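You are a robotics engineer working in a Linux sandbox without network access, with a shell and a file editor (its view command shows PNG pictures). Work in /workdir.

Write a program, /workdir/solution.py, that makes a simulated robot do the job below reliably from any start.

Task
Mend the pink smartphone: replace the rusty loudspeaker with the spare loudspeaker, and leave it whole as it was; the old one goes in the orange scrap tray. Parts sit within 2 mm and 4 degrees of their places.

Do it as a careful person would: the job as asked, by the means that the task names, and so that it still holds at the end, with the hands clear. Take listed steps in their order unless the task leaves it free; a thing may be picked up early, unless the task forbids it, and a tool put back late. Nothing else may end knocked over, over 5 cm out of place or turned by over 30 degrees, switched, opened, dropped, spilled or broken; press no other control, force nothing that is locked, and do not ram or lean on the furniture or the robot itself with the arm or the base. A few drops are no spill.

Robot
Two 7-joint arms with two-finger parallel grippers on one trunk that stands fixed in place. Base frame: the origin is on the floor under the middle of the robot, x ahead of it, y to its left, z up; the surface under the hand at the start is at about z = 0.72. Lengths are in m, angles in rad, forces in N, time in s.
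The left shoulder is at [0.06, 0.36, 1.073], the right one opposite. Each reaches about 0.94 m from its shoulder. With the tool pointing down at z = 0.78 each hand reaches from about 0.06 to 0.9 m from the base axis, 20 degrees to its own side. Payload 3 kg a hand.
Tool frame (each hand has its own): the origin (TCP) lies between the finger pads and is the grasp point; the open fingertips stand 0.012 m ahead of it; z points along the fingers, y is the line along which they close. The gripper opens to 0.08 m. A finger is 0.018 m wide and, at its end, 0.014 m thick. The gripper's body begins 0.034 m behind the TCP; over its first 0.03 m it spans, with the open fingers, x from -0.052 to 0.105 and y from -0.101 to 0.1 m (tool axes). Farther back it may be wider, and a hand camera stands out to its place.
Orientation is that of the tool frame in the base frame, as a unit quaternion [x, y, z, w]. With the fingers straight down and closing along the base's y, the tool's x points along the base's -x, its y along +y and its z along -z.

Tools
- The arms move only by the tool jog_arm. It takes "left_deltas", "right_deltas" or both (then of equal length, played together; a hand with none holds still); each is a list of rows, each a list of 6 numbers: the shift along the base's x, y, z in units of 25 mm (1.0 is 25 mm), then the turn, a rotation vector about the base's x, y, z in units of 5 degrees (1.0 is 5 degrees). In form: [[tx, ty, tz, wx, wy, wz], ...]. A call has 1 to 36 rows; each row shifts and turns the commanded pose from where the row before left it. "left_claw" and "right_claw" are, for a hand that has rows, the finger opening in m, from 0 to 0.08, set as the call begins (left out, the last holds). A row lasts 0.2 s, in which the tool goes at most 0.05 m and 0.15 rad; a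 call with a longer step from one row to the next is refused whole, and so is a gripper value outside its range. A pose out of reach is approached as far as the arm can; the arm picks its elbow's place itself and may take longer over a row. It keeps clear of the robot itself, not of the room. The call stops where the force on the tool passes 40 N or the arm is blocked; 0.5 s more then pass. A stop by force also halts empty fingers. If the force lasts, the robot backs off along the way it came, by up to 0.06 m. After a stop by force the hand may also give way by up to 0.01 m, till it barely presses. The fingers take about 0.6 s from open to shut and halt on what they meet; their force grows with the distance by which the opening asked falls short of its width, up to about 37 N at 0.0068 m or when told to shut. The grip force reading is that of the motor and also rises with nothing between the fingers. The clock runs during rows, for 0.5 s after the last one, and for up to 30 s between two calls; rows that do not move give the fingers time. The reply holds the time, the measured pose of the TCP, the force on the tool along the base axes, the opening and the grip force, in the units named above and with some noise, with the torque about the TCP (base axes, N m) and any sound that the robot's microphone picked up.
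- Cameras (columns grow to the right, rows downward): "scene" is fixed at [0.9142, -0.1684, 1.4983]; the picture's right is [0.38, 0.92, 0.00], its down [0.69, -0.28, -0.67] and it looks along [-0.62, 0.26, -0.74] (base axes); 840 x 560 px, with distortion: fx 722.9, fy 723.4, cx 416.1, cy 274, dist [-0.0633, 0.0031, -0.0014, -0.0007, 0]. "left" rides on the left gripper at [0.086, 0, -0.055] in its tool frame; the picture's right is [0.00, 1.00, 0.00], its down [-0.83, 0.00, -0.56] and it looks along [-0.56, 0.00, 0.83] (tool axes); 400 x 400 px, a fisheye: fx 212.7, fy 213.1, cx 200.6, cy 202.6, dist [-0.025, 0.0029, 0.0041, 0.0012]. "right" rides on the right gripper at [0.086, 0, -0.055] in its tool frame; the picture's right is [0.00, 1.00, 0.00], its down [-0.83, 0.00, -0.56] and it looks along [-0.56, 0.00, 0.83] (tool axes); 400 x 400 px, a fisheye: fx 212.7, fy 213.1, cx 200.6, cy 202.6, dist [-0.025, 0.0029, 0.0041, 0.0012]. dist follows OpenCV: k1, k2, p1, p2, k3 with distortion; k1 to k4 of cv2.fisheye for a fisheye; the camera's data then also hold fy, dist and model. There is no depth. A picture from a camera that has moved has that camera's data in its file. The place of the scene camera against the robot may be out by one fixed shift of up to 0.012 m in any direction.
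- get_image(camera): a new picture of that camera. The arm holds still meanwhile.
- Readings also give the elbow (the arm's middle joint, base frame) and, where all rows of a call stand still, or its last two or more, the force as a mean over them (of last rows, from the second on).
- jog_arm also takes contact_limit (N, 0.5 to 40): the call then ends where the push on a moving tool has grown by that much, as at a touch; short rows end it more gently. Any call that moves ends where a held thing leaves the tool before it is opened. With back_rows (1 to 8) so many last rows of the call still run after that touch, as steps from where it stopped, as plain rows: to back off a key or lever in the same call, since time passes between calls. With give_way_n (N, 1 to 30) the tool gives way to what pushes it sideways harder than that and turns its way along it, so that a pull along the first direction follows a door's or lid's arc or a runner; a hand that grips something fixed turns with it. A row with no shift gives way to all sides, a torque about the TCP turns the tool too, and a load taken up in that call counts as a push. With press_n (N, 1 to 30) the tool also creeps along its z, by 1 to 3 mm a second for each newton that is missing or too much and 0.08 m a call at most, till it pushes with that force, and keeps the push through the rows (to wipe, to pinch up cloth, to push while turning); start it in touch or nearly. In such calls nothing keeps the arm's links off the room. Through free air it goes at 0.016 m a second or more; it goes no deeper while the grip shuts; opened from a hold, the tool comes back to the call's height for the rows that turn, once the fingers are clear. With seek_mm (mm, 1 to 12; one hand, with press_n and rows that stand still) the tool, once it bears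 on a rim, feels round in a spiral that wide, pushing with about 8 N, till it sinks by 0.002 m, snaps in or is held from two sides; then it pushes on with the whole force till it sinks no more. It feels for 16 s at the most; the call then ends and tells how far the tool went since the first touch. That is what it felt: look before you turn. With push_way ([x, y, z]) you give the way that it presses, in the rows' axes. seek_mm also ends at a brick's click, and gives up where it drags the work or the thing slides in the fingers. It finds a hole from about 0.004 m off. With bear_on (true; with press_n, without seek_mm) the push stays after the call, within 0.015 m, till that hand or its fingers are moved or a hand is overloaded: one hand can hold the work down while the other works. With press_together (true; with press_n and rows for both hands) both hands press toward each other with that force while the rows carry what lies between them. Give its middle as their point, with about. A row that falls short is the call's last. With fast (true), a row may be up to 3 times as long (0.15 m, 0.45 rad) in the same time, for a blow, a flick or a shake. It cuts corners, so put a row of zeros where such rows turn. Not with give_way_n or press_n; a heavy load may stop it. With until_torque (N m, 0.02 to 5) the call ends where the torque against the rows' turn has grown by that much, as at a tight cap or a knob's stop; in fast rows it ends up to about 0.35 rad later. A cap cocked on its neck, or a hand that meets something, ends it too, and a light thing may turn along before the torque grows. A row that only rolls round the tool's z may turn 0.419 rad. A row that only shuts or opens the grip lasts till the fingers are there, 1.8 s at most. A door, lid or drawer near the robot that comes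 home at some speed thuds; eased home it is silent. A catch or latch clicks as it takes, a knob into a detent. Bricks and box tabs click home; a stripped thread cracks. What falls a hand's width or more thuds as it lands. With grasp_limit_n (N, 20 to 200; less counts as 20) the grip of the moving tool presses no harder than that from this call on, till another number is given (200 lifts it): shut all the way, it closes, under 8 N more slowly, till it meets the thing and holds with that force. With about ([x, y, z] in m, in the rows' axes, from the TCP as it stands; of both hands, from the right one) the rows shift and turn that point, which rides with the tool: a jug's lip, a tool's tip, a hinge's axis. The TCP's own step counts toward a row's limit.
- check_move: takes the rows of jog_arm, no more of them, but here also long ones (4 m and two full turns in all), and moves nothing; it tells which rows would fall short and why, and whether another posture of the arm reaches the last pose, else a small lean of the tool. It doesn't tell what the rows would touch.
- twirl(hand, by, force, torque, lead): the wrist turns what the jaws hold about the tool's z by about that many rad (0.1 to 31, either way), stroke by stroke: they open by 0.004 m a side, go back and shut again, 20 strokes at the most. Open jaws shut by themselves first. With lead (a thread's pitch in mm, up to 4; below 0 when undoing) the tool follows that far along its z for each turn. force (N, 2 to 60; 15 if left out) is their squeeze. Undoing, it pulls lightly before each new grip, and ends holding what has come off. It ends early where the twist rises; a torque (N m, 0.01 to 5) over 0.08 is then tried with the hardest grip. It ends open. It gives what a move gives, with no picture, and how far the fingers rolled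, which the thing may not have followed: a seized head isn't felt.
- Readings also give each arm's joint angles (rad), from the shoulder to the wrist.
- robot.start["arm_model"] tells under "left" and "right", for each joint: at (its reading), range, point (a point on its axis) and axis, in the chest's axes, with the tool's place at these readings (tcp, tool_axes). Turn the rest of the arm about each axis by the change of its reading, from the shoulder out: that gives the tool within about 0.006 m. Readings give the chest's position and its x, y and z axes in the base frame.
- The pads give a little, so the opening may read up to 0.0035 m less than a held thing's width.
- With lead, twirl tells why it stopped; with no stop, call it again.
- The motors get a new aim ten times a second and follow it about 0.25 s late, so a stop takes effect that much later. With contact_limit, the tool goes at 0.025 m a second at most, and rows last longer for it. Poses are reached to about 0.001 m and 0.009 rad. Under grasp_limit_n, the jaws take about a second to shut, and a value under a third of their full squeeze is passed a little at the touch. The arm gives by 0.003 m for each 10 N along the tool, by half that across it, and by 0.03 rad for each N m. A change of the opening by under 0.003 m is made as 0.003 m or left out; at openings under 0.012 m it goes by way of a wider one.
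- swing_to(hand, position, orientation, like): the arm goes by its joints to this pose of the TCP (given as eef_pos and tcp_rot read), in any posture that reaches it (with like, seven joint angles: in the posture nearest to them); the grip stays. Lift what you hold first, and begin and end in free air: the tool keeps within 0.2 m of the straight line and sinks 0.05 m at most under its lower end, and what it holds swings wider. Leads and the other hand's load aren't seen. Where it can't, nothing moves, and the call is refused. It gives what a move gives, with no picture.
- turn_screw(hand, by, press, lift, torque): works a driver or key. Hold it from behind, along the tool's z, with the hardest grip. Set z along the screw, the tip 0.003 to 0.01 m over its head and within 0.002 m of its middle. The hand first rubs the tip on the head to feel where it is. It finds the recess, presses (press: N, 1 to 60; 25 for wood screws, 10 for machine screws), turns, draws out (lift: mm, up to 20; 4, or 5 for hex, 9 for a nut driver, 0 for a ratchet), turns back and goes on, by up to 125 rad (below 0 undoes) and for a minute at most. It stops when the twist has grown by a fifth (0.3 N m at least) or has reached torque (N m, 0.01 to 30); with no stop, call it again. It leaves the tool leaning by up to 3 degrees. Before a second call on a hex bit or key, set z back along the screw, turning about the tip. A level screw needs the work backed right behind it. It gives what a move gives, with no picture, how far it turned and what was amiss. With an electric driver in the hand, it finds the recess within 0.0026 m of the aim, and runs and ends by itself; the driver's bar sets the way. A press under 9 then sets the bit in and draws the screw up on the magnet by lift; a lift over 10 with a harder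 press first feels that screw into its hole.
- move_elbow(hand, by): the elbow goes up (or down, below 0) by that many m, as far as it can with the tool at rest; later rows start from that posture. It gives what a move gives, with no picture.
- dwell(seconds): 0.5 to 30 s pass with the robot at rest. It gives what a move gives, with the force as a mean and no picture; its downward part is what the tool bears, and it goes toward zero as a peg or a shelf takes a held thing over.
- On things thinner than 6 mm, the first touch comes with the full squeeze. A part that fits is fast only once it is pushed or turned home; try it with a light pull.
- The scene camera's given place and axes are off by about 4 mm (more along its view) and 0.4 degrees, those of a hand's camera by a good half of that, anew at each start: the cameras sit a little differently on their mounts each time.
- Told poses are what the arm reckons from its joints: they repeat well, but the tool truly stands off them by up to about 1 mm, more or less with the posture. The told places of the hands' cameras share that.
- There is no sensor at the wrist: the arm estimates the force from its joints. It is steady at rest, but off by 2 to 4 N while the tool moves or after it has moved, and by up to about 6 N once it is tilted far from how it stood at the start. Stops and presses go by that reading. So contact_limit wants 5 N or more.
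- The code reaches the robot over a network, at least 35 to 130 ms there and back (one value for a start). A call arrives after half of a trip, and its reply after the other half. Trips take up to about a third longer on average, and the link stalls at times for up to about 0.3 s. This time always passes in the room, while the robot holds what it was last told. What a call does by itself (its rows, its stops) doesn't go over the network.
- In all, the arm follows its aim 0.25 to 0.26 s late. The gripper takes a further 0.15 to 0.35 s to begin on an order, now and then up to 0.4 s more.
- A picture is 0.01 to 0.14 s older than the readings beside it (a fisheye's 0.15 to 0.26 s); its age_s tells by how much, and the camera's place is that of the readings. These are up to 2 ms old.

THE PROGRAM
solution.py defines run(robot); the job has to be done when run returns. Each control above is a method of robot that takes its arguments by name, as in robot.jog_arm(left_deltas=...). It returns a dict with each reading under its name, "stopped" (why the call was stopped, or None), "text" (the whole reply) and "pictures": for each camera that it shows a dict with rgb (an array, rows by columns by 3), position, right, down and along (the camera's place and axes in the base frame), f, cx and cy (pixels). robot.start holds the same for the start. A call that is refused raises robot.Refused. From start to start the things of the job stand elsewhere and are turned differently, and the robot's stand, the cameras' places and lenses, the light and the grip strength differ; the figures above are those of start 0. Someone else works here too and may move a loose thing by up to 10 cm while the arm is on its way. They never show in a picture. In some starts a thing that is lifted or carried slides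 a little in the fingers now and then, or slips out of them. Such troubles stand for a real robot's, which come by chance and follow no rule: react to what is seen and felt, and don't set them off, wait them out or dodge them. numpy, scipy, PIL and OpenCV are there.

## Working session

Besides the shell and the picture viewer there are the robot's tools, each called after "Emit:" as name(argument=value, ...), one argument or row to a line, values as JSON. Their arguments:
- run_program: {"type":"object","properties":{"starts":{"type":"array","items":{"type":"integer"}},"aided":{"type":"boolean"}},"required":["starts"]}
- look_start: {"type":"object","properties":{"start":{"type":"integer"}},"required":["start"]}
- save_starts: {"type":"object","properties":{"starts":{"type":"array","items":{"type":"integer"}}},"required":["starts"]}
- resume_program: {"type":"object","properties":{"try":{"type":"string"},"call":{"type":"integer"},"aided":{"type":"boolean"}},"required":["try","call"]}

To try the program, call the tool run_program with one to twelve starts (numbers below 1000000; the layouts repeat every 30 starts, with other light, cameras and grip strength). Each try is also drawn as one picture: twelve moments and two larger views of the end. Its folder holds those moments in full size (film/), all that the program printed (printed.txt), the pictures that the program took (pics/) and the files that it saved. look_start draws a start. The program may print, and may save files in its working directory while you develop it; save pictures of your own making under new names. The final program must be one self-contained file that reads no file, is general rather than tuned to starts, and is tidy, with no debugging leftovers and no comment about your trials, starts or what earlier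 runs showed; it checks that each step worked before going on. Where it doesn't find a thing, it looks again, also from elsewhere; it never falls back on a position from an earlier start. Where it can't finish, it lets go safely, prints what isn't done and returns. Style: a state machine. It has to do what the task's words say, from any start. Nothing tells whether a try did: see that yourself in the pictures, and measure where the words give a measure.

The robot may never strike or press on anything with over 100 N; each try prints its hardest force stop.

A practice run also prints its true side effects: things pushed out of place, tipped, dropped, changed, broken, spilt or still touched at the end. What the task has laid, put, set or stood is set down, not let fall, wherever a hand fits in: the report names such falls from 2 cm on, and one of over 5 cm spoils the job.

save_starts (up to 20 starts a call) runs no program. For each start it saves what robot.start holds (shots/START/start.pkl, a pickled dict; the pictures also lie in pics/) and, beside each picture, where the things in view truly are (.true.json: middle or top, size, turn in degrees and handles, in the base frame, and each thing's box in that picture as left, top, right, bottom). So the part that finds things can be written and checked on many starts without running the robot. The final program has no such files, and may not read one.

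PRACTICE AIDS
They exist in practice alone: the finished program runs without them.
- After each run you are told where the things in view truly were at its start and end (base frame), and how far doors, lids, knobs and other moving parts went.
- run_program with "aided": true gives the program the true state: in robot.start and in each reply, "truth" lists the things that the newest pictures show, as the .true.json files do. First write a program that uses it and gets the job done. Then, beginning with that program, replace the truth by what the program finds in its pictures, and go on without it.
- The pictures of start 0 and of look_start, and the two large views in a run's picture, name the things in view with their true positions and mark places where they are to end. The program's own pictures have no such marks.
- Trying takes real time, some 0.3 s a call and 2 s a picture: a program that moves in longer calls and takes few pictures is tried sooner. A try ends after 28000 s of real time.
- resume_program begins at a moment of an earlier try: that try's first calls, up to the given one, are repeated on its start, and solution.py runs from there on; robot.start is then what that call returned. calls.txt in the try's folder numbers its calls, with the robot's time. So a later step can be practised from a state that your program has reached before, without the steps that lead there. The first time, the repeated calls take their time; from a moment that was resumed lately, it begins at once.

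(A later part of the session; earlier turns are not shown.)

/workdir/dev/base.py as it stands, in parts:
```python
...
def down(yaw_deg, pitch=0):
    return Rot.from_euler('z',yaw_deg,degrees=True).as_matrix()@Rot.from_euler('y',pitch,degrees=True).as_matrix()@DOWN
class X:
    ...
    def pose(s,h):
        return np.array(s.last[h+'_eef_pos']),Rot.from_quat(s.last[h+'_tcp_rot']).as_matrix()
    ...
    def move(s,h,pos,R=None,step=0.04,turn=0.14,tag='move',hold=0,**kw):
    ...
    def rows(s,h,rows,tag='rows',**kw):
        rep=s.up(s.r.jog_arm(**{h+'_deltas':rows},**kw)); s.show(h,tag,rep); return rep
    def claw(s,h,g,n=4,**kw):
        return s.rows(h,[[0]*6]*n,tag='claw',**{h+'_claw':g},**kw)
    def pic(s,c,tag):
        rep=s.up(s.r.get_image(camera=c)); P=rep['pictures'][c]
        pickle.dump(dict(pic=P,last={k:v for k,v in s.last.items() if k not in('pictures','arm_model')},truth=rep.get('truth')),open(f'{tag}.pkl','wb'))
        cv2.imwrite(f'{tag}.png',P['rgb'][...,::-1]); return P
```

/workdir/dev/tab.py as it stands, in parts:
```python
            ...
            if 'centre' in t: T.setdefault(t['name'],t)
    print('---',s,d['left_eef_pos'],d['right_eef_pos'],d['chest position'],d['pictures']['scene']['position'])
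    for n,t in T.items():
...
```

View /workdir/runs/002_start0/film.png

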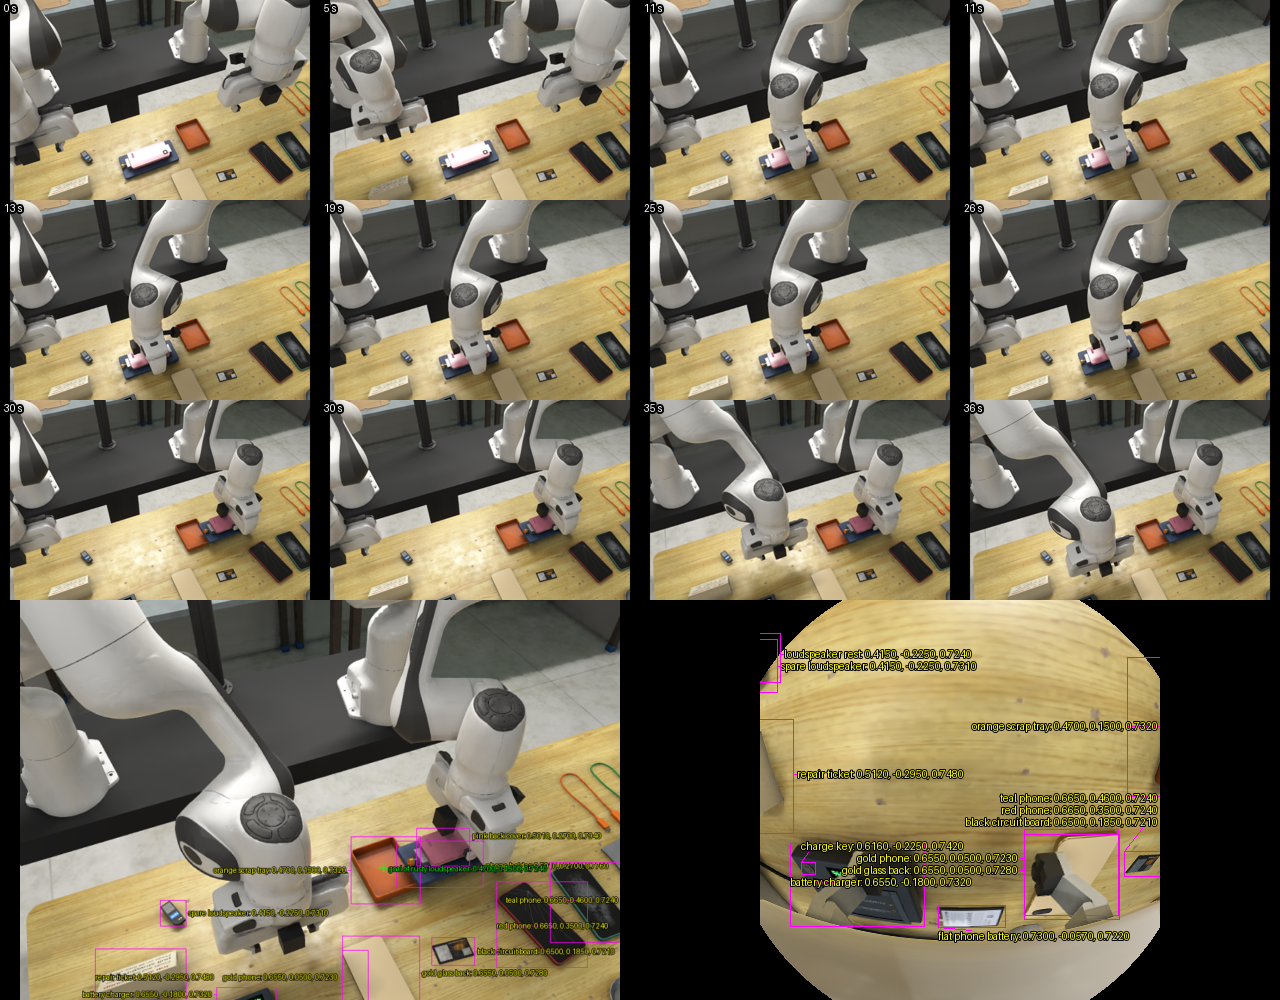

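```bash
cd /workdir && cat > dev/mont.py <<'E'
import sys
from PIL import Image, ImageDraw
def mont(files,out,scale=2,cols=3,crop=None):
    ims=[Image.open(f).convert('RGB') for f in files]
    if crop: ims=[m.crop(crop) for m in ims]
    ims=[m.resize((int(m.width*scale),int(m.height*scale)),Image.BICUBIC) for m in ims]
    w=max(m.width for m in ims);h=max(m.height for m in ims)
    W=Image.new('RGB',(w*min(cols,len(ims)),h*((len(ims)+cols-1)//cols)))
    for i,m in enumerate(ims):
        W.paste(m,((i%cols)*w,(i//cols)*h)); ImageDraw.Draw(W).text(((i%cols)*w+4,(i//cols)*h+4),files[i].split('/')[-1],fill=(0,255,255))
    W.save(out)
if __name__=='__main__':
    d=sys.argv[1]; sc=float(sys.argv[2]); cols=int(sys.argv[3])
    mont([f'{d}/{n}.png' for n in sys.argv[4:]],'/workdir/dev/m.png',sc,cols)
E
python3 dev/mont.py runs/002_start0 1.6 3 sp_high sp_low sp_low2 cv_high cv_low cv_grip
```

```text
(no output)
```

View /workdir/dev/m.png

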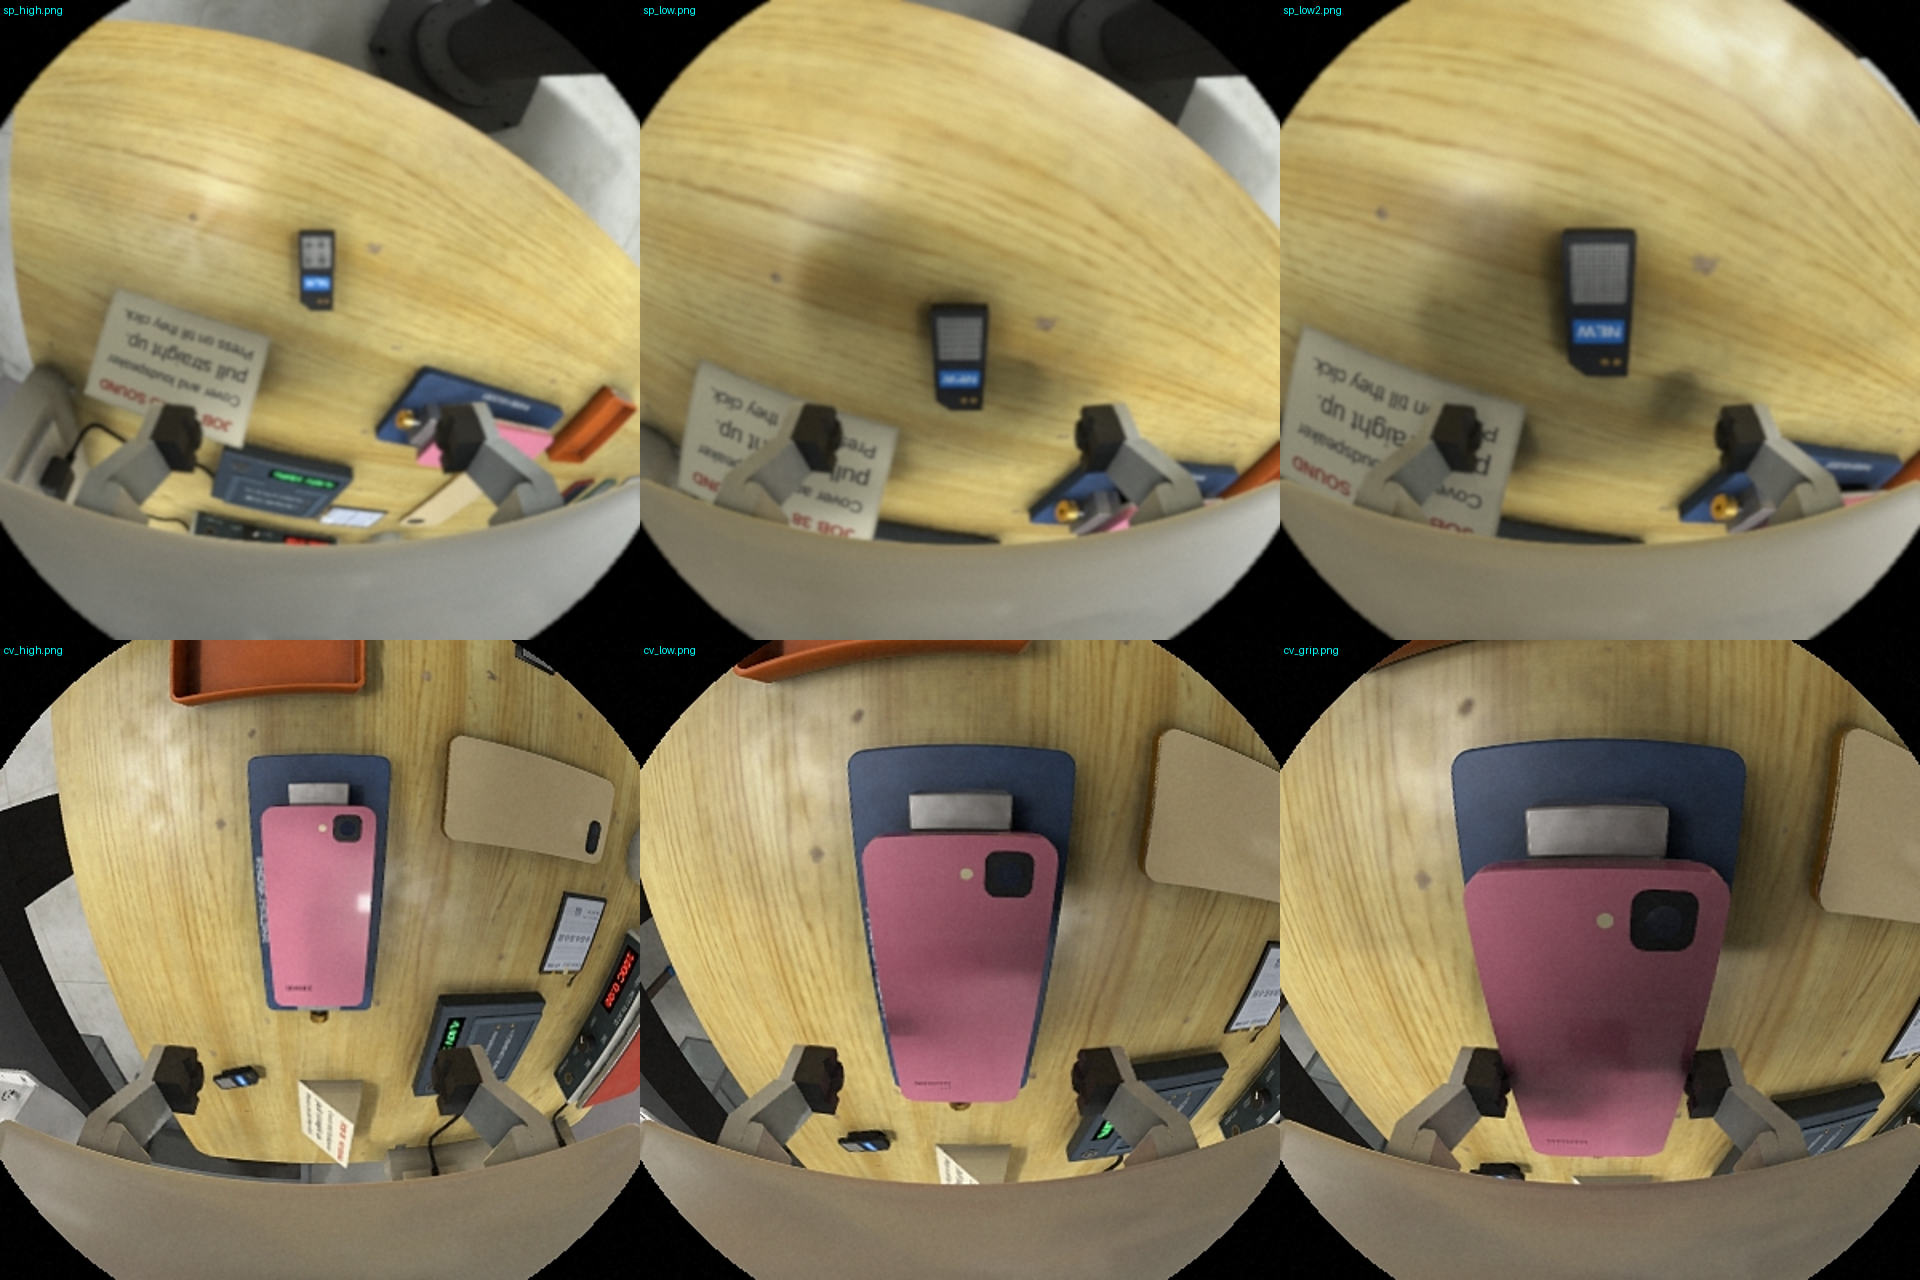

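```bash
cd /workdir && cat > dev/e2.py <<'E'
def run(robot):
    x=X(robot)
    c=np.array([0.5,-0.03,0.758])
    x.move('right',[0.45,-0.03,0.86],down(0,-45)); 
    x.move('right',[0.50,-0.03,0.80],down(0,-45)); x.pic('right','side1')
    x.move('right',[0.44,-0.03,0.76],down(0,-30)); x.pic('right','side2')
    x.move('right',[0.44,-0.10,0.86],down(0))
    x.move('right',[0.5,-0.35,0.95],down(0))
    x.move('left',[c[0],c[1],0.88],down(-90))
    x.move('left',[c[0],c[1],0.80],down(-90))
    x.move('left',[c[0],c[1],0.79],down(-90),left_claw=0.04,hold=4)
    x.move('left',[c[0],c[1],0.765],down(-90),step=0.002,contact_limit=5)
    x.rows('left',[[0]*6]*3)
    x.move('left',[c[0],c[1],0.785],down(-90)); x.claw('left',0.08)
    for z in (0.7715,0.7705):
        x.move('left',[c[0],c[1],z],down(-90),step=0.004,hold=2)
        x.claw('left',0.0,n=6); x.pic('left','cv_grip%d'%(z*1e4))
        for i in range(6):
            x.rows('left',[[0,0,0.001/0.025*1.5,0,0,0],[0]*6,[0]*6],tag='pull')
        print(x.truth['pink back cover'],x.truth.get('phone holder'))
        x.pic('left','cv_pulled%d'%(z*1e4))
        x.rows('left',[[0,0,-0.001/0.025*1.5,0,0,0]]*6+[[0]*6]*2,tag='back')
        x.claw('left',0.08)
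E
sed -i 's/extra=\[l for l in rep\[.text.\].split(.\\n.) if not l.startswith((/&"left joints","right joints",/' dev/base.py; sed -i 's/^DOWN=/np.set_printoptions(suppress=True)\nDOWN=/' dev/base.py
cat dev/base.py dev/e2.py > solution.py; grep -n extra= solution.py
```

```text
21:        extra=[l for l in rep['text'].split('\n') if not l.startswith(("left joints","right joints",'left_','right_','chest','time'))]
```

Emit:
run_program(
  starts=[0],
)

```text
start 0: the program crashed; ended at 32 s after 23 calls; force stops 0; side effects: sp cover is still touched; picture: runs/003_start0/film.png
truly, at the start (base frame, m): spare loudspeaker middle [0.415, -0.225, 0.731], turned -69.0 degrees; pink back cover middle [0.5, -0.03, 0.758], turned -90.0 degrees; orange scrap tray top [0.47, 0.15, 0.724], turned -90.0 degrees; battery charger plug middle [0.66, -0.408, 0.805], turned -180.0 degrees; repair ticket middle [0.512, -0.295, 0.748], turned -90.0 degrees; charge key middle [0.616, -0.225, 0.742], slid to -0.0 (shut 0.0, open 0.002); battery charger cord middle [0.672, -0.336, 0.732]; black circuit board middle [0.65, 0.185, 0.721], turned 82.0 degrees; battery charger middle [0.655, -0.18, 0.732], turned -90.0 degrees; loudspeaker rest middle [0.415, -0.225, 0.724], turned -69.0 degrees; alcohol pump dish middle [0.8, 0.035, 0.805], slid to -0.0 (shut 0.0, open 0.004); red phone middle [0.665, 0.35, 0.724], turned 98.0 degrees; orange scrap tray middle [0.47, 0.15, 0.732], turned -90.0 degrees; gold glass back middle [0.655, 0.05, 0.728], turned -180.0 degrees; gold phone middle [0.655, 0.05, 0.723], turned -180.0 degrees; wipes box middle [0.848, 0.195, 0.761], turned 133.0 degrees
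truly, at the end (base frame, m): spare loudspeaker middle [0.415, -0.225, 0.731], turned -69.0 degrees; pink back cover middle [0.5, -0.029, 0.762], turned -90.0 degrees; orange scrap tray top [0.47, 0.15, 0.724], turned -90.0 degrees; phone holder middle [0.5, -0.029, 0.744], turned -90.0 degrees; gold phone middle [0.655, 0.05, 0.723], turned -180.0 degrees; gold glass back middle [0.655, 0.05, 0.728], turned -180.0 degrees; orange scrap tray middle [0.47, 0.15, 0.732], turned -90.0 degrees; repair ticket middle [0.512, -0.295, 0.748], turned -90.0 degrees; loudspeaker rest middle [0.415, -0.225, 0.724], turned -69.0 degrees; battery charger middle [0.655, -0.18, 0.732], turned -90.0 degrees; battery charger plug middle [0.66, -0.408, 0.805], turned -180.0 degrees; charge key middle [0.616, -0.225, 0.742], slid to -0.0 (shut 0.0, open 0.002); flat phone battery middle [0.73, -0.057, 0.722], turned 90.0 degrees; black circuit board middle [0.65, 0.185, 0.721], turned 82.0 degrees; flat phone battery lead middle [0.751, -0.108, 0.723], turned to -0.1 degrees (shut -10.0, open 170.0); battery charger cord middle [0.672, -0.336, 0.732]
truly, parts that move: charge key slides from 0 (shut) to 2 (open) mm: -0 at the start, -0 to -0 on the way, -0 at the end; alcohol pump dish slides from 0 (shut) to 4 (open) mm: -0 at the start, -0 to -0 on the way, -0 at the end; heat dial turns from 0 (shut) to 270 (open) degrees: 0 at the start, 0 to 0 on the way, 0 at the end; flat phone battery lead turns from -10 (shut) to 170 (open) degrees: -0.1 at the start, -0.1 to -0.1 on the way, -0.1 at the end
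         t=17.1 p=[ 0.5    -0.0294  0.7738] e=[-89.84   0.16   0.  ] F=[-0.8, 0.3, -0.3] T=[-0.06, -0.07, 0.21] gap=0.0401 g=0.1 stop=stopped in row 11 (left hand): the force on the tool changed by as much as was asked; the commanded pose now lies on the row's line, as far along as the tool got ["stopped in row 11 (left hand): the force on the tool changed by as much as was asked; the commanded pose now lies on the row's line, as far along as the tool got"]
rows           t=18.2 p=[ 0.5    -0.0294  0.7738] e=[-89.84   0.16   0.  ] F=[-0.7, 0.3, -0.4] T=[-0.06, -0.07, 0.21] gap=0.0401 g=0.1 stop=None []
move           t=19.0 p=[ 0.4997 -0.0305  0.7845] e=[-89.84  -0.     0.16] F=[-1.3, -0.2, -1.9] T=[0.09, -0.15, 0.19] gap=0.0401 g=0.0 stop=None []
claw           t=20.9 p=[ 0.4997 -0.0303  0.7847] e=[-89.84  -0.     0.16] F=[-1.6, 0.6, -1.7] T=[0.03, -0.17, 0.2] gap=0.0799 g=0.2 stop=None []
move           t=22.7 p=[ 0.5007 -0.0303  0.7715] e=[-89.84  -0.     0.16] F=[-0.3, 0.0, -0.6] T=[0.05, 0.06, 0.13] gap=0.0799 g=0.1 stop=None []
claw           t=24.9 p=[ 0.4999 -0.0306  0.7713] e=[-90.16   0.     0.  ] F=[-0.7, -0.7, -0.4] T=[0.09, 0.1, 0.17] gap=0.059 g=37.0 stop=None []
pull           t=26.1 p=[ 0.4999 -0.0306  0.7713] e=[-90.16   0.     0.  ] F=[0.0, -1.6, -6.1] T=[0.07, 0.07, 0.17] gap=0.059 g=36.6 stop=None []
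pull           t=27.2 p=[ 0.4999 -0.0306  0.7714] e=[-90.16   0.     0.  ] F=[-0.2, -1.6, -9.4] T=[0.08, 0.07, 0.17] gap=0.059 g=36.8 stop=None []
pull           t=28.4 p=[ 0.4998 -0.0302  0.7715] e=[-90.16  -0.    -0.16] F=[-0.4, -1.2, -15.1] T=[0.13, 0.09, 0.19] gap=0.059 g=36.9 stop=None []
pull           t=29.6 p=[ 0.4997 -0.03    0.7729] e=[-90.16   0.     0.  ] F=[-0.1, -0.3, -15.4] T=[0.08, 0.11, 0.14] gap=0.059 g=37.2 stop=None []
pull           t=30.7 p=[ 0.4999 -0.03    0.7742] e=[-90.16   0.     0.  ] F=[1.0, -0.5, -16.7] T=[0.06, 0.22, 0.14] gap=0.059 g=37.1 stop=None []
pull           t=31.9 p=[ 0.4999 -0.0297  0.7759] e=[-90.16   0.     0.  ] F=[0.8, -0.8, -16.9] T=[0.08, 0.12, 0.18] gap=0.059 g=36.8 stop=None []
Traceback (most recent call last):
  File "solution.py", line 61, in run
    print(x.truth['pink back cover'],x.truth.get('phone holder'))
          ~~~~~~~^^^^^^^^^^^^^^^^^^^
KeyError: 'pink back cover'
```

```bash
cd /workdir && cut -c1-200 runs/003_start0/printed.txt | head -12; python3 dev/mont.py runs/003_start0 2.4 2 side1 side2
```

```text
move           t=3.5 p=[ 0.45   -0.0305  0.8599] e=[  0.   -45.18   0.  ] F=[1.2, 0.4, -1.8] T=[-0.06, 0.02, -0.07] gap=0.0799 g=0.0 stop=None []
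move           t=4.4 p=[ 0.5001 -0.0294  0.7999] e=[  0.   -44.67   0.  ] F=[1.1, 0.1, -0.5] T=[0.12, 0.18, -0.08] gap=0.0799 g=0.1 stop=None []
move           t=5.5 p=[ 0.4399 -0.0291  0.7605] e=[  0.13 -30.27  -0.03] F=[-0.1, 1.0, -1.6] T=[0.22, 0.0, -0.03] gap=0.0799 g=0.1 stop=None []
move           t=6.9 p=[ 0.44   -0.1004  0.8602] e=[0.23 0.11 0.46] F=[0.6, 1.9, 0.6] T=[-0.08, 0.21, 0.09] gap=0.0799 g=0.1 stop=None []
move           t=8.8 p=[ 0.5001 -0.3507  0.9493] e=[-0.34 -0.12 -0.34] F=[-0.3, 1.9, -0.3] T=[-0.16, 0.21, 0.07] gap=0.0799 g=0.0 stop=None []
move           t=11.8 p=[ 0.4991 -0.0306  0.8799] e=[-90.     0.16   0.  ] F=[-0.9, -0.4, -1.5] T=[0.15, -0.07, 0.12] gap=0.0799 g=0.0 stop=None []
move           t=12.8 p=[ 0.5009 -0.0301  0.8009] e=[-89.84   0.16   0.  ] F=[-0.2, 0.6, -0.1] T=[-0.02, 0.02, 0.18] gap=0.0799 g=0.0 stop=None []
move           t=14.4 p=[ 0.5    -0.0297  0.7898] e=[-90.4   -0.41  -0.24] F=[0.2, -0.7, -1.7] T=[0.19, 0.0, 0.25] gap=0.0401 g=0.1 stop=None []
move           t=17.1 p=[ 0.5    -0.0294  0.7738] e=[-89.84   0.16   0.  ] F=[-0.8, 0.3, -0.3] T=[-0.06, -0.07, 0.21] gap=0.0401 g=0.1 stop=stopped in row 11 (left hand): the force on the tool changed
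rows           t=18.2 p=[ 0.5    -0.0294  0.7738] e=[-89.84   0.16   0.  ] F=[-0.7, 0.3, -0.4] T=[-0.06, -0.07, 0.21] gap=0.0401 g=0.1 stop=None []
move           t=19.0 p=[ 0.4997 -0.0305  0.7845] e=[-89.84  -0.     0.16] F=[-1.3, -0.2, -1.9] T=[0.09, -0.15, 0.19] gap=0.0401 g=0.0 stop=None []
claw           t=20.9 p=[ 0.4997 -0.0303  0.7847] e=[-89.84  -0.     0.16] F=[-1.6, 0.6, -1.7] T=[0.03, -0.17, 0.2] gap=0.0799 g=0.2 stop=None []
```

View /workdir/dev/m.png

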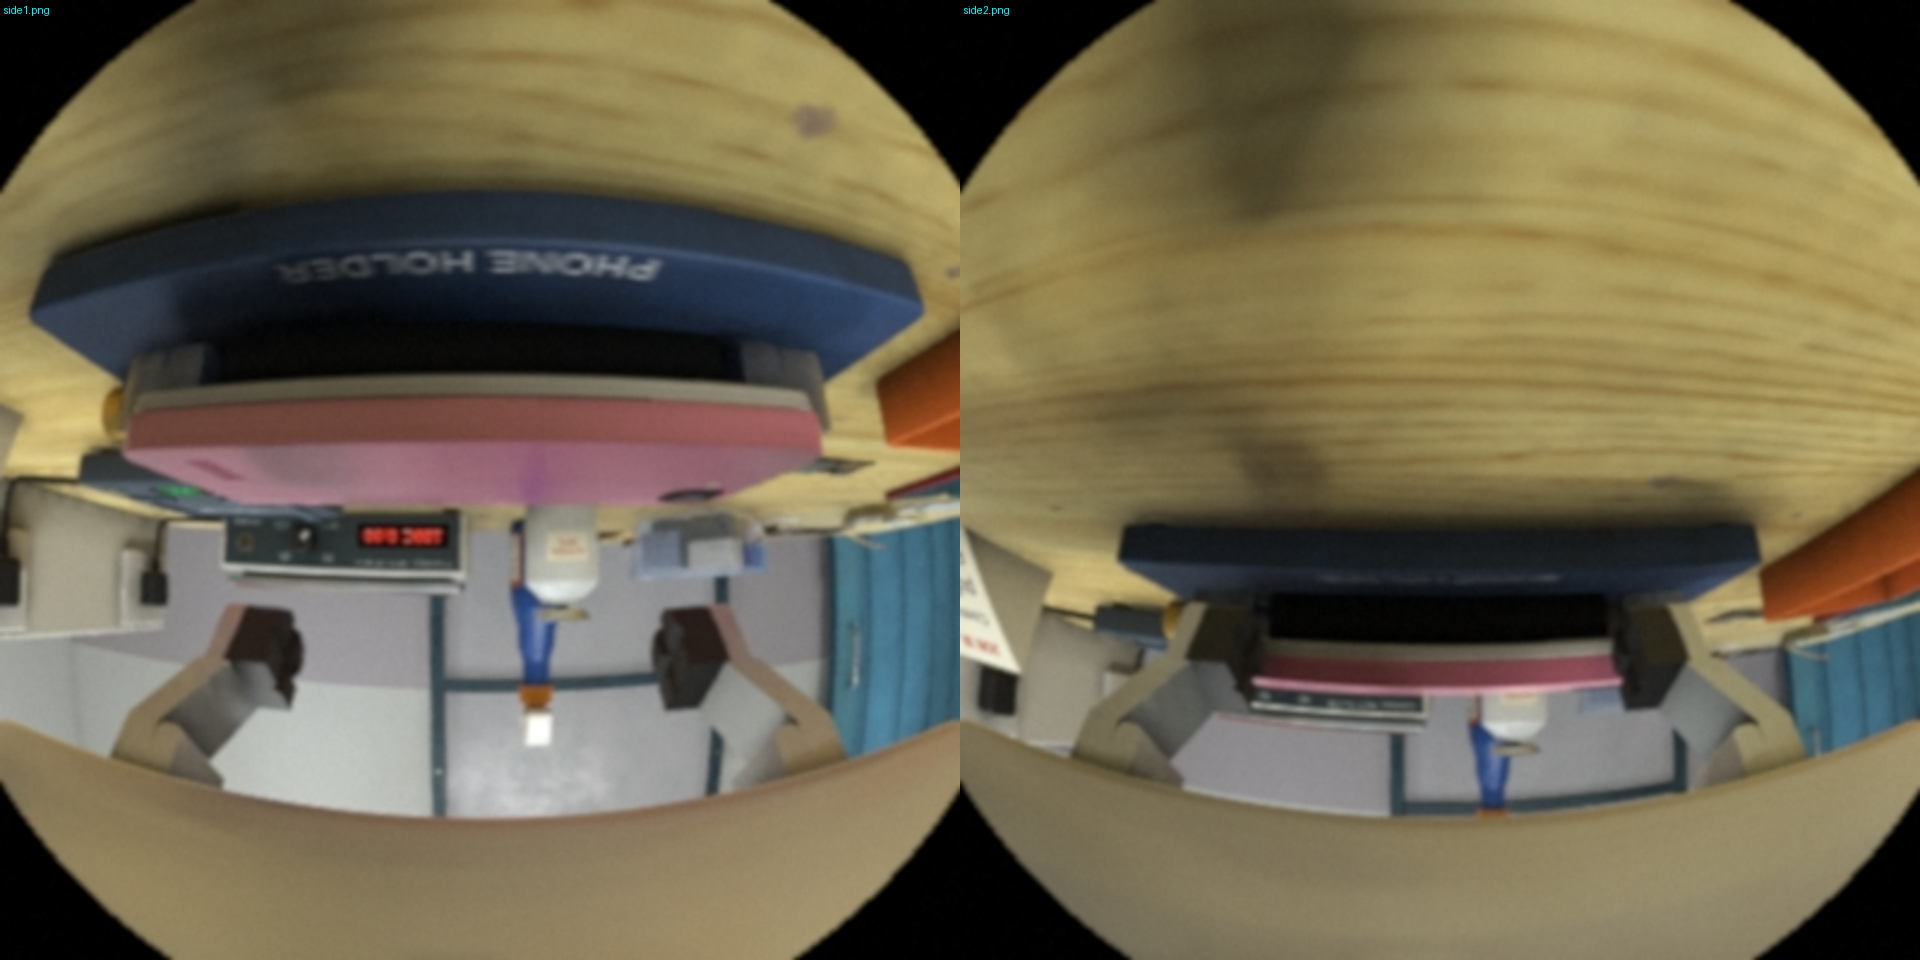

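```bash
cd /workdir && cat > dev/geo.py <<'E'
import numpy as np, pickle, cv2
def project(P,X):
    X=np.asarray(X,float); d=X-P['position']
    a,b,c=d@P['right'],d@P['down'],d@P['along']
    k=P['dist']
    if P['model']=='fisheye':
        r=np.hypot(a,b)+1e-12; t=np.arctan2(r,c); t2=t*t
        s=t*(1+t2*(k[0]+t2*(k[1]+t2*(k[2]+t2*k[3]))))/r
        u,v=a*s,b*s
    else:
        x,y=a/c,b/c; r2=x*x+y*y; q=1+r2*(k[0]+r2*(k[1]+r2*k[4]))
        u=x*q+2*k[2]*x*y+k[3]*(r2+2*x*x); v=y*q+k[2]*(r2+2*y*y)+2*k[3]*x*y
    return np.stack([P['cx']+P['f']*u,P['cy']+P['fy']*v],-1)
def ray(P,uv):
    uv=np.asarray(uv,float); x=(uv[...,0]-P['cx'])/P['f']; y=(uv[...,1]-P['cy'])/P['fy']; k=P['dist']
    rd=np.hypot(x,y)+1e-12; t=rd.copy()
    for _ in range(10):
        t2=t*t; t=rd/(1+t2*(k[0]+t2*(k[1]+t2*(k[2]+t2*k[3]))))
    return (np.sin(t)*x/rd)[...,None]*P['right']+(np.sin(t)*y/rd)[...,None]*P['down']+np.cos(t)[...,None]*P['along']
def plane(P,o,ex,ey,w,h,res):
    u=(np.arange(int(w/res))+.5)*res-w/2; v=(np.arange(int(h/res))+.5)*res-h/2
    X=np.array(o)+u[None,:,None]*np.array(ex)+v[:,None,None]*np.array(ey)
    m=project(P,X).astype(np.float32)
    return cv2.remap(P['rgb'],m[...,0],m[...,1],cv2.INTER_CUBIC)
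def load(f): return pickle.load(open(f,'rb'))
def grid(im,w,h,res,step=0.01):
    im=im.copy()
    for i in range(-20,21):
        x=int((i*step+w/2)/res); y=int((i*step+h/2)/res)
        if 0<=x<im.shape[1]: im[::4,x]=(0,255,0) if i else (255,0,0); cv2.putText(im,str(int(round(i*step*1000))),(x+2,10),0,.35,(255,255,255))
        if 0<=y<im.shape[0]: im[y,::4]=(0,255,0) if i else (255,0,0); cv2.putText(im,str(int(round(i*step*1000))),(2,y-2),0,.35,(255,255,255))
    return im
def save(f,im): cv2.imwrite(f,im[...,::-1])
E
cat > dev/t.py <<'E'
from geo import *
A=load('../runs/003_start0/side2.pkl')['pic'];B=load('../runs/003_start0/side1.pkl')['pic']
C=load('../runs/002_start0/cv_low.pkl')['pic']
res=.000125*1.1
o=[]
for P,x in((A,0.458),(B,0.47),(B,0.485)):
    o.append(grid(plane(P,[x,-0.03,0.74],[0,1,0],[0,0,-1],.22,.055,res),.22,.055,res))
o.append(grid(plane(C,[0.5,-0.03,0.754],[0,1,0],[1,0,0],.22,.09,res),.22,.09,res))
save('m.png',np.vstack(o))
E
cd dev && python3 t.py
```

```text
(no output)
```

View /workdir/dev/m.png

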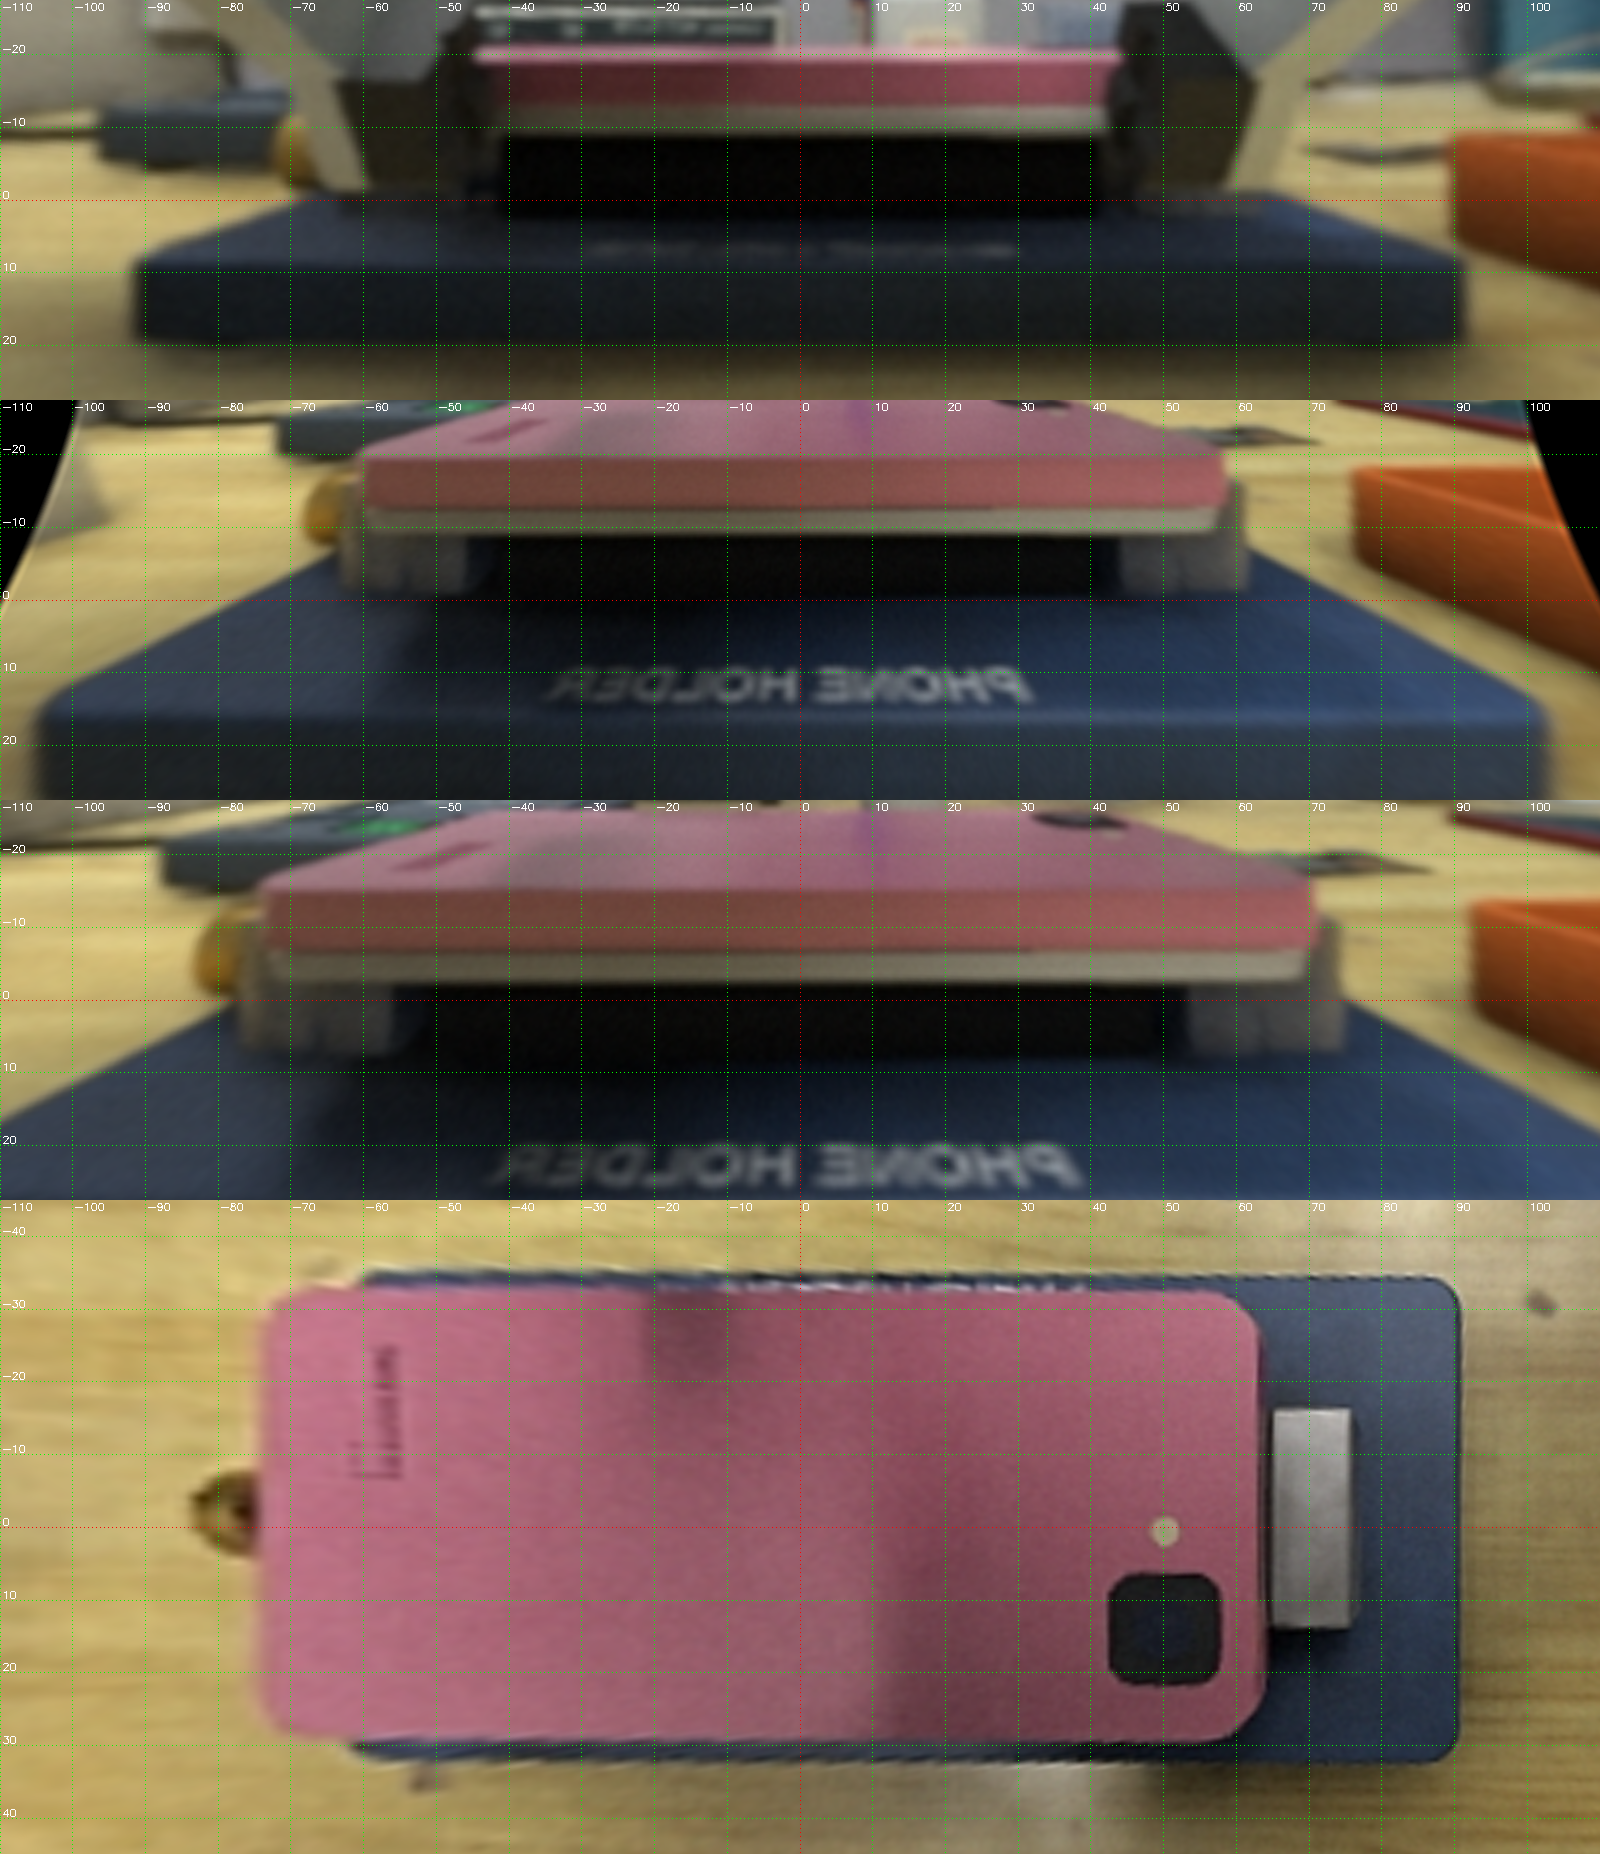

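```bash
cd /workdir && cat > dev/e3.py <<'E'
def run(robot):
    x=X(robot)
    c=np.array(x.truth['pink back cover']['centre']); print(c)
    RL=down(-90,-20); RR=down(90,-20)
    x.move('left',[c[0],c[1]+0.1,0.9],RL)
    x.move('right',[c[0],c[1]-0.15,0.9],RR)
    x.move('left',[c[0],c[1],0.85],RL)
    for d in (0.12,0.10,0.09,0.08,0.07,0.06,0.05,0.04):
        p,R=x.pose('right'); dd=(np.array([c[0],c[1]-d,0.845])-p)/0.025
        rep=robot.check_move(right_deltas=[list(dd)+[0,0,0]])
        print(d,rep['text'][:400].replace('\n',' | '))
    x.move('right',[c[0],c[1]-0.11,0.845],RR)
    x.move('right',[c[0],c[1]-0.04,0.845],RR,step=0.004,contact_limit=5)
    x.pic('scene','near_s');x.pic('left','near_l');x.pic('right','near_r')
    x.move('right',[c[0],c[1]-0.15,0.86],RR)
    x.move('left',[c[0],c[1]+0.1,0.85],down(-90))
    x.move('right',[c[0],c[1]-0.1,0.85],down(0,0))
    x.pic('left','hand_l')
    x.move('left',[c[0],c[1]+0.1,0.85],down(-90,-45)); x.pic('left','hand_l2')
    x.move('right',[c[0],c[1]-0.3,0.9],down(0,0))
    x.move('left',[c[0],c[1]-0.05,0.82],down(-90))
    x.move('left',[c[0],c[1]-0.05,0.768],down(-90),step=0.01,hold=2)
    x.claw('left',0.0,n=6)
    for i in range(6):
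        x.rows('left',[[0,0,0.001/0.025*1.5,0,0,0],[0]*6,[0]*6],tag='pull')
    x.pic('left','peel')
    print(x.truth['pink back cover'],x.truth.get('phone holder'))
E
cat dev/base.py dev/e3.py > solution.py
```

```text
(no output)
```

Emit:
run_program(
  starts=[0],
  aided=true,
)

```text
start 0: the program ran to its end; ended at 36 s after 33 calls; force stops 0; side effects: sp cover is still touched; picture: runs/004_start0/film.png
truly, at the start (base frame, m): spare loudspeaker middle [0.415, -0.225, 0.731], turned -69.0 degrees; pink back cover middle [0.5, -0.03, 0.758], turned -90.0 degrees; orange scrap tray top [0.47, 0.15, 0.724], turned -90.0 degrees; battery charger plug middle [0.66, -0.408, 0.805], turned -180.0 degrees; repair ticket middle [0.512, -0.295, 0.748], turned -90.0 degrees; charge key middle [0.616, -0.225, 0.742], slid to -0.0 (shut 0.0, open 0.002); battery charger cord middle [0.672, -0.336, 0.732]; black circuit board middle [0.65, 0.185, 0.721], turned 82.0 degrees; battery charger middle [0.655, -0.18, 0.732], turned -90.0 degrees; loudspeaker rest middle [0.415, -0.225, 0.724], turned -69.0 degrees; alcohol pump dish middle [0.8, 0.035, 0.805], slid to -0.0 (shut 0.0, open 0.004); red phone middle [0.665, 0.35, 0.724], turned 98.0 degrees; orange scrap tray middle [0.47, 0.15, 0.732], turned -90.0 degrees; gold glass back middle [0.655, 0.05, 0.728], turned -180.0 degrees; gold phone middle [0.655, 0.05, 0.723], turned -180.0 degrees; wipes box middle [0.848, 0.195, 0.761], turned 133.0 degrees
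truly, at the end (base frame, m): spare loudspeaker middle [0.415, -0.225, 0.731], turned -69.0 degrees; pink back cover middle [0.5, -0.029, 0.761], turned -90.0 degrees; orange scrap tray top [0.47, 0.15, 0.724], turned -90.0 degrees; phone holder middle [0.5, -0.03, 0.743], turned -90.0 degrees; repair ticket middle [0.512, -0.295, 0.748], turned -90.0 degrees; loudspeaker rest middle [0.415, -0.225, 0.724], turned -69.0 degrees; charge key middle [0.616, -0.225, 0.742], slid to -0.0 (shut 0.0, open 0.002); battery charger middle [0.655, -0.18, 0.732], turned -90.0 degrees; battery charger plug middle [0.66, -0.408, 0.805], turned -180.0 degrees; gold phone middle [0.655, 0.05, 0.723], turned -180.0 degrees; gold glass back middle [0.655, 0.05, 0.728], turned -180.0 degrees; orange scrap tray middle [0.47, 0.15, 0.732], turned -90.0 degrees; flat phone battery middle [0.73, -0.057, 0.722], turned 90.0 degrees; battery charger cord middle [0.672, -0.336, 0.732]; flat phone battery lead middle [0.751, -0.108, 0.723], turned to -0.1 degrees (shut -10.0, open 170.0); black circuit board middle [0.65, 0.185, 0.721], turned 82.0 degrees
truly, parts that move: charge key slides from 0 (shut) to 2 (open) mm: -0 at the start, -0 to -0 on the way, -0 at the end; alcohol pump dish slides from 0 (shut) to 4 (open) mm: -0 at the start, -0 to -0 on the way, -0 at the end; flat phone battery lead turns from -10 (shut) to 170 (open) degrees: -0.1 at the start, -0.1 to -0.1 on the way, -0.1 at the end; heat dial turns from 0 (shut) to 270 (open) degrees: 0 at the start, 0 to 0 on the way, 0 at the end
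ght hand): the force on the tool changed by as much as was asked (hand on the other arm); the commanded pose now lies on the row's line, as far along as the tool got"]
move           t=14.7 p=[ 0.4987 -0.1795  0.8599] e=[ 89.93 -20.11  -0.07] F=[0.8, 0.9, -1.4] T=[0.05, 0.4, 0.01] gap=0.0799 g=0.1 stop=None []
move           t=15.8 p=[0.4996 0.07   0.851 ] e=[-90.16  -0.16   0.  ] F=[0.4, -0.8, -0.8] T=[0.13, 0.08, 0.04] gap=0.0799 g=0.0 stop=None []
move           t=18.8 p=[ 0.5002 -0.1307  0.8505] e=[0.11 0.34 0.  ] F=[-1.1, -0.2, -0.4] T=[0.03, -0.1, 0.02] gap=0.0799 g=0.1 stop=None []
move           t=20.6 p=[0.4999 0.0694 0.8499] e=[-90.   -45.08   0.  ] F=[-1.2, 1.0, -2.1] T=[-0.32, -0.08, 0.07] gap=0.0799 g=0.0 stop=None []
move           t=22.6 p=[ 0.5001 -0.3305  0.8995] e=[ 0.   -0.23 -0.23] F=[0.4, 0.0, -2.3] T=[0.04, 0.33, 0.06] gap=0.0799 g=0.1 stop=None []
move           t=24.6 p=[ 0.4989 -0.0802  0.82  ] e=[-89.84   0.4    0.24] F=[-0.1, -0.2, -0.1] T=[0.1, -0.03, 0.17] gap=0.0799 g=0.0 stop=None []
move           t=26.7 p=[ 0.501  -0.0804  0.768 ] e=[-90.41  -0.24   0.08] F=[-1.6, -0.4, -1.4] T=[0.06, -0.1, 0.13] gap=0.0799 g=0.2 stop=None []
claw           t=28.9 p=[ 0.5001 -0.0805  0.7678] e=[-90.4   -0.16   0.  ] F=[-1.1, -0.8, -0.3] T=[0.03, 0.0, 0.13] gap=0.059 g=36.5 stop=None []
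pull           t=30.0 p=[ 0.5001 -0.0805  0.7678] e=[-90.4   -0.16   0.  ] F=[-0.4, -1.6, -5.7] T=[-0.01, -0.03, 0.13] gap=0.059 g=37.2 stop=None []
pull           t=31.2 p=[ 0.5    -0.0805  0.7678] e=[-90.4   -0.16   0.  ] F=[-0.9, -1.4, -8.8] T=[0.02, -0.03, 0.16] gap=0.059 g=37.0 stop=None []
pull           t=32.3 p=[ 0.5002 -0.0801  0.7688] e=[-90.4   -0.49   0.  ] F=[-0.2, -0.6, -12.1] T=[-0.15, 0.04, 0.11] gap=0.059 g=36.8 stop=None []
pull           t=33.5 p=[ 0.5004 -0.0796  0.7701] e=[-90.32  -0.65   0.  ] F=[-0.7, 0.5, -14.3] T=[-0.28, -0.07, 0.16] gap=0.059 g=37.4 stop=None []
pull           t=34.7 p=[ 0.5004 -0.0795  0.7714] e=[-90.32  -0.49   0.  ] F=[-0.7, 1.6, -13.7] T=[-0.2, -0.16, 0.16] gap=0.059 g=37.3 stop=None []
pull           t=35.8 p=[ 0.5004 -0.0793  0.773 ] e=[-90.32  -0.65   0.  ] F=[-0.9, 0.1, -13.5] T=[-0.11, -0.21, 0.21] gap=0.059 g=36.8 stop=None []
{'name': 'pink back cover', 'centre': [0.5, -0.029, 0.761], 'size': [0.132, 0.06, 0.007], 'yaw': -90.0, 'tilt': 2, 'foot_top_z': [0.755, 0.767]} {'name': 'phone holder', 'centre': [0.5, -0.03, 0.743], 'size': [0.19, 0.084, 0.039], 'yaw': -90.0, 'tilt': 2, 'foot_top_z': [0.72, 0.766]}
```

```bash
cd /workdir && cut -c1-330 runs/004_start0/printed.txt | head -15; python3 dev/mont.py runs/004_start0 1.2 3 near_l near_r hand_l hand_l2 peel; python3 -c "
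from PIL import Image
a=Image.open('dev/m.png');b=Image.open('runs/004_start0/near_s.png').crop((100,80,700,560)).resize((1200,960))
W=Image.new('RGB',(1440,1920));W.paste(a,(0,0));W.paste(b,(0,960));W.save('dev/m.png')"
```

```text
[ 0.5   -0.03   0.758]
move           t=3.0 p=[0.4994 0.0702 0.8991] e=[-90.25 -20.03   0.04] F=[-0.8, 0.9, -2.6] T=[-0.22, -0.01, 0.24] gap=0.0799 g=0.1 stop=None []
move           t=5.9 p=[ 0.4999 -0.1793  0.9   ] e=[ 90.1  -19.95  -0.1 ] F=[1.5, 2.4, -2.3] T=[-0.12, 0.27, 0.25] gap=0.0799 g=0.0 stop=None []
move           t=7.1 p=[ 0.5002 -0.0293  0.851 ] e=[-90.04 -19.79  -0.24] F=[-1.8, -1.3, -1.1] T=[0.01, -0.12, 0.2] gap=0.0799 g=0.1 stop=None []
0.12 every row is in reach
0.1 every row is in reach
0.09 every row is in reach
0.08 every row is in reach
0.07 every row is in reach
0.06 every row is in reach
0.05 every row is in reach
0.04 every row is in reach
move           t=8.5 p=[ 0.5005 -0.1406  0.8443] e=[ 89.9  -19.95   0.1 ] F=[-1.5, 0.6, -2.0] T=[-0.14, -0.09, 0.09] gap=0.0799 g=0.1 stop=None []
move           t=13.2 p=[ 0.5012 -0.0933  0.845 ] e=[ 89.92 -20.19   0.02] F=[0.0, -0.3, -1.9] T=[0.04, 0.15, -0.14] gap=0.0799 g=0.0 stop=stopped in row 14 (right hand): the force on the tool changed by as much as was asked (hand on the other arm); the commanded pose now lies on the row's line, as far along as the tool got ["st
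move           t=14.7 p=[ 0.4987 -0.1795  0.8599] e=[ 89.93 -20.11  -0.07] F=[0.8, 0.9, -1.4] T=[0.05, 0.4, 0.01] gap=0.0799 g=0.1 stop=None []
```

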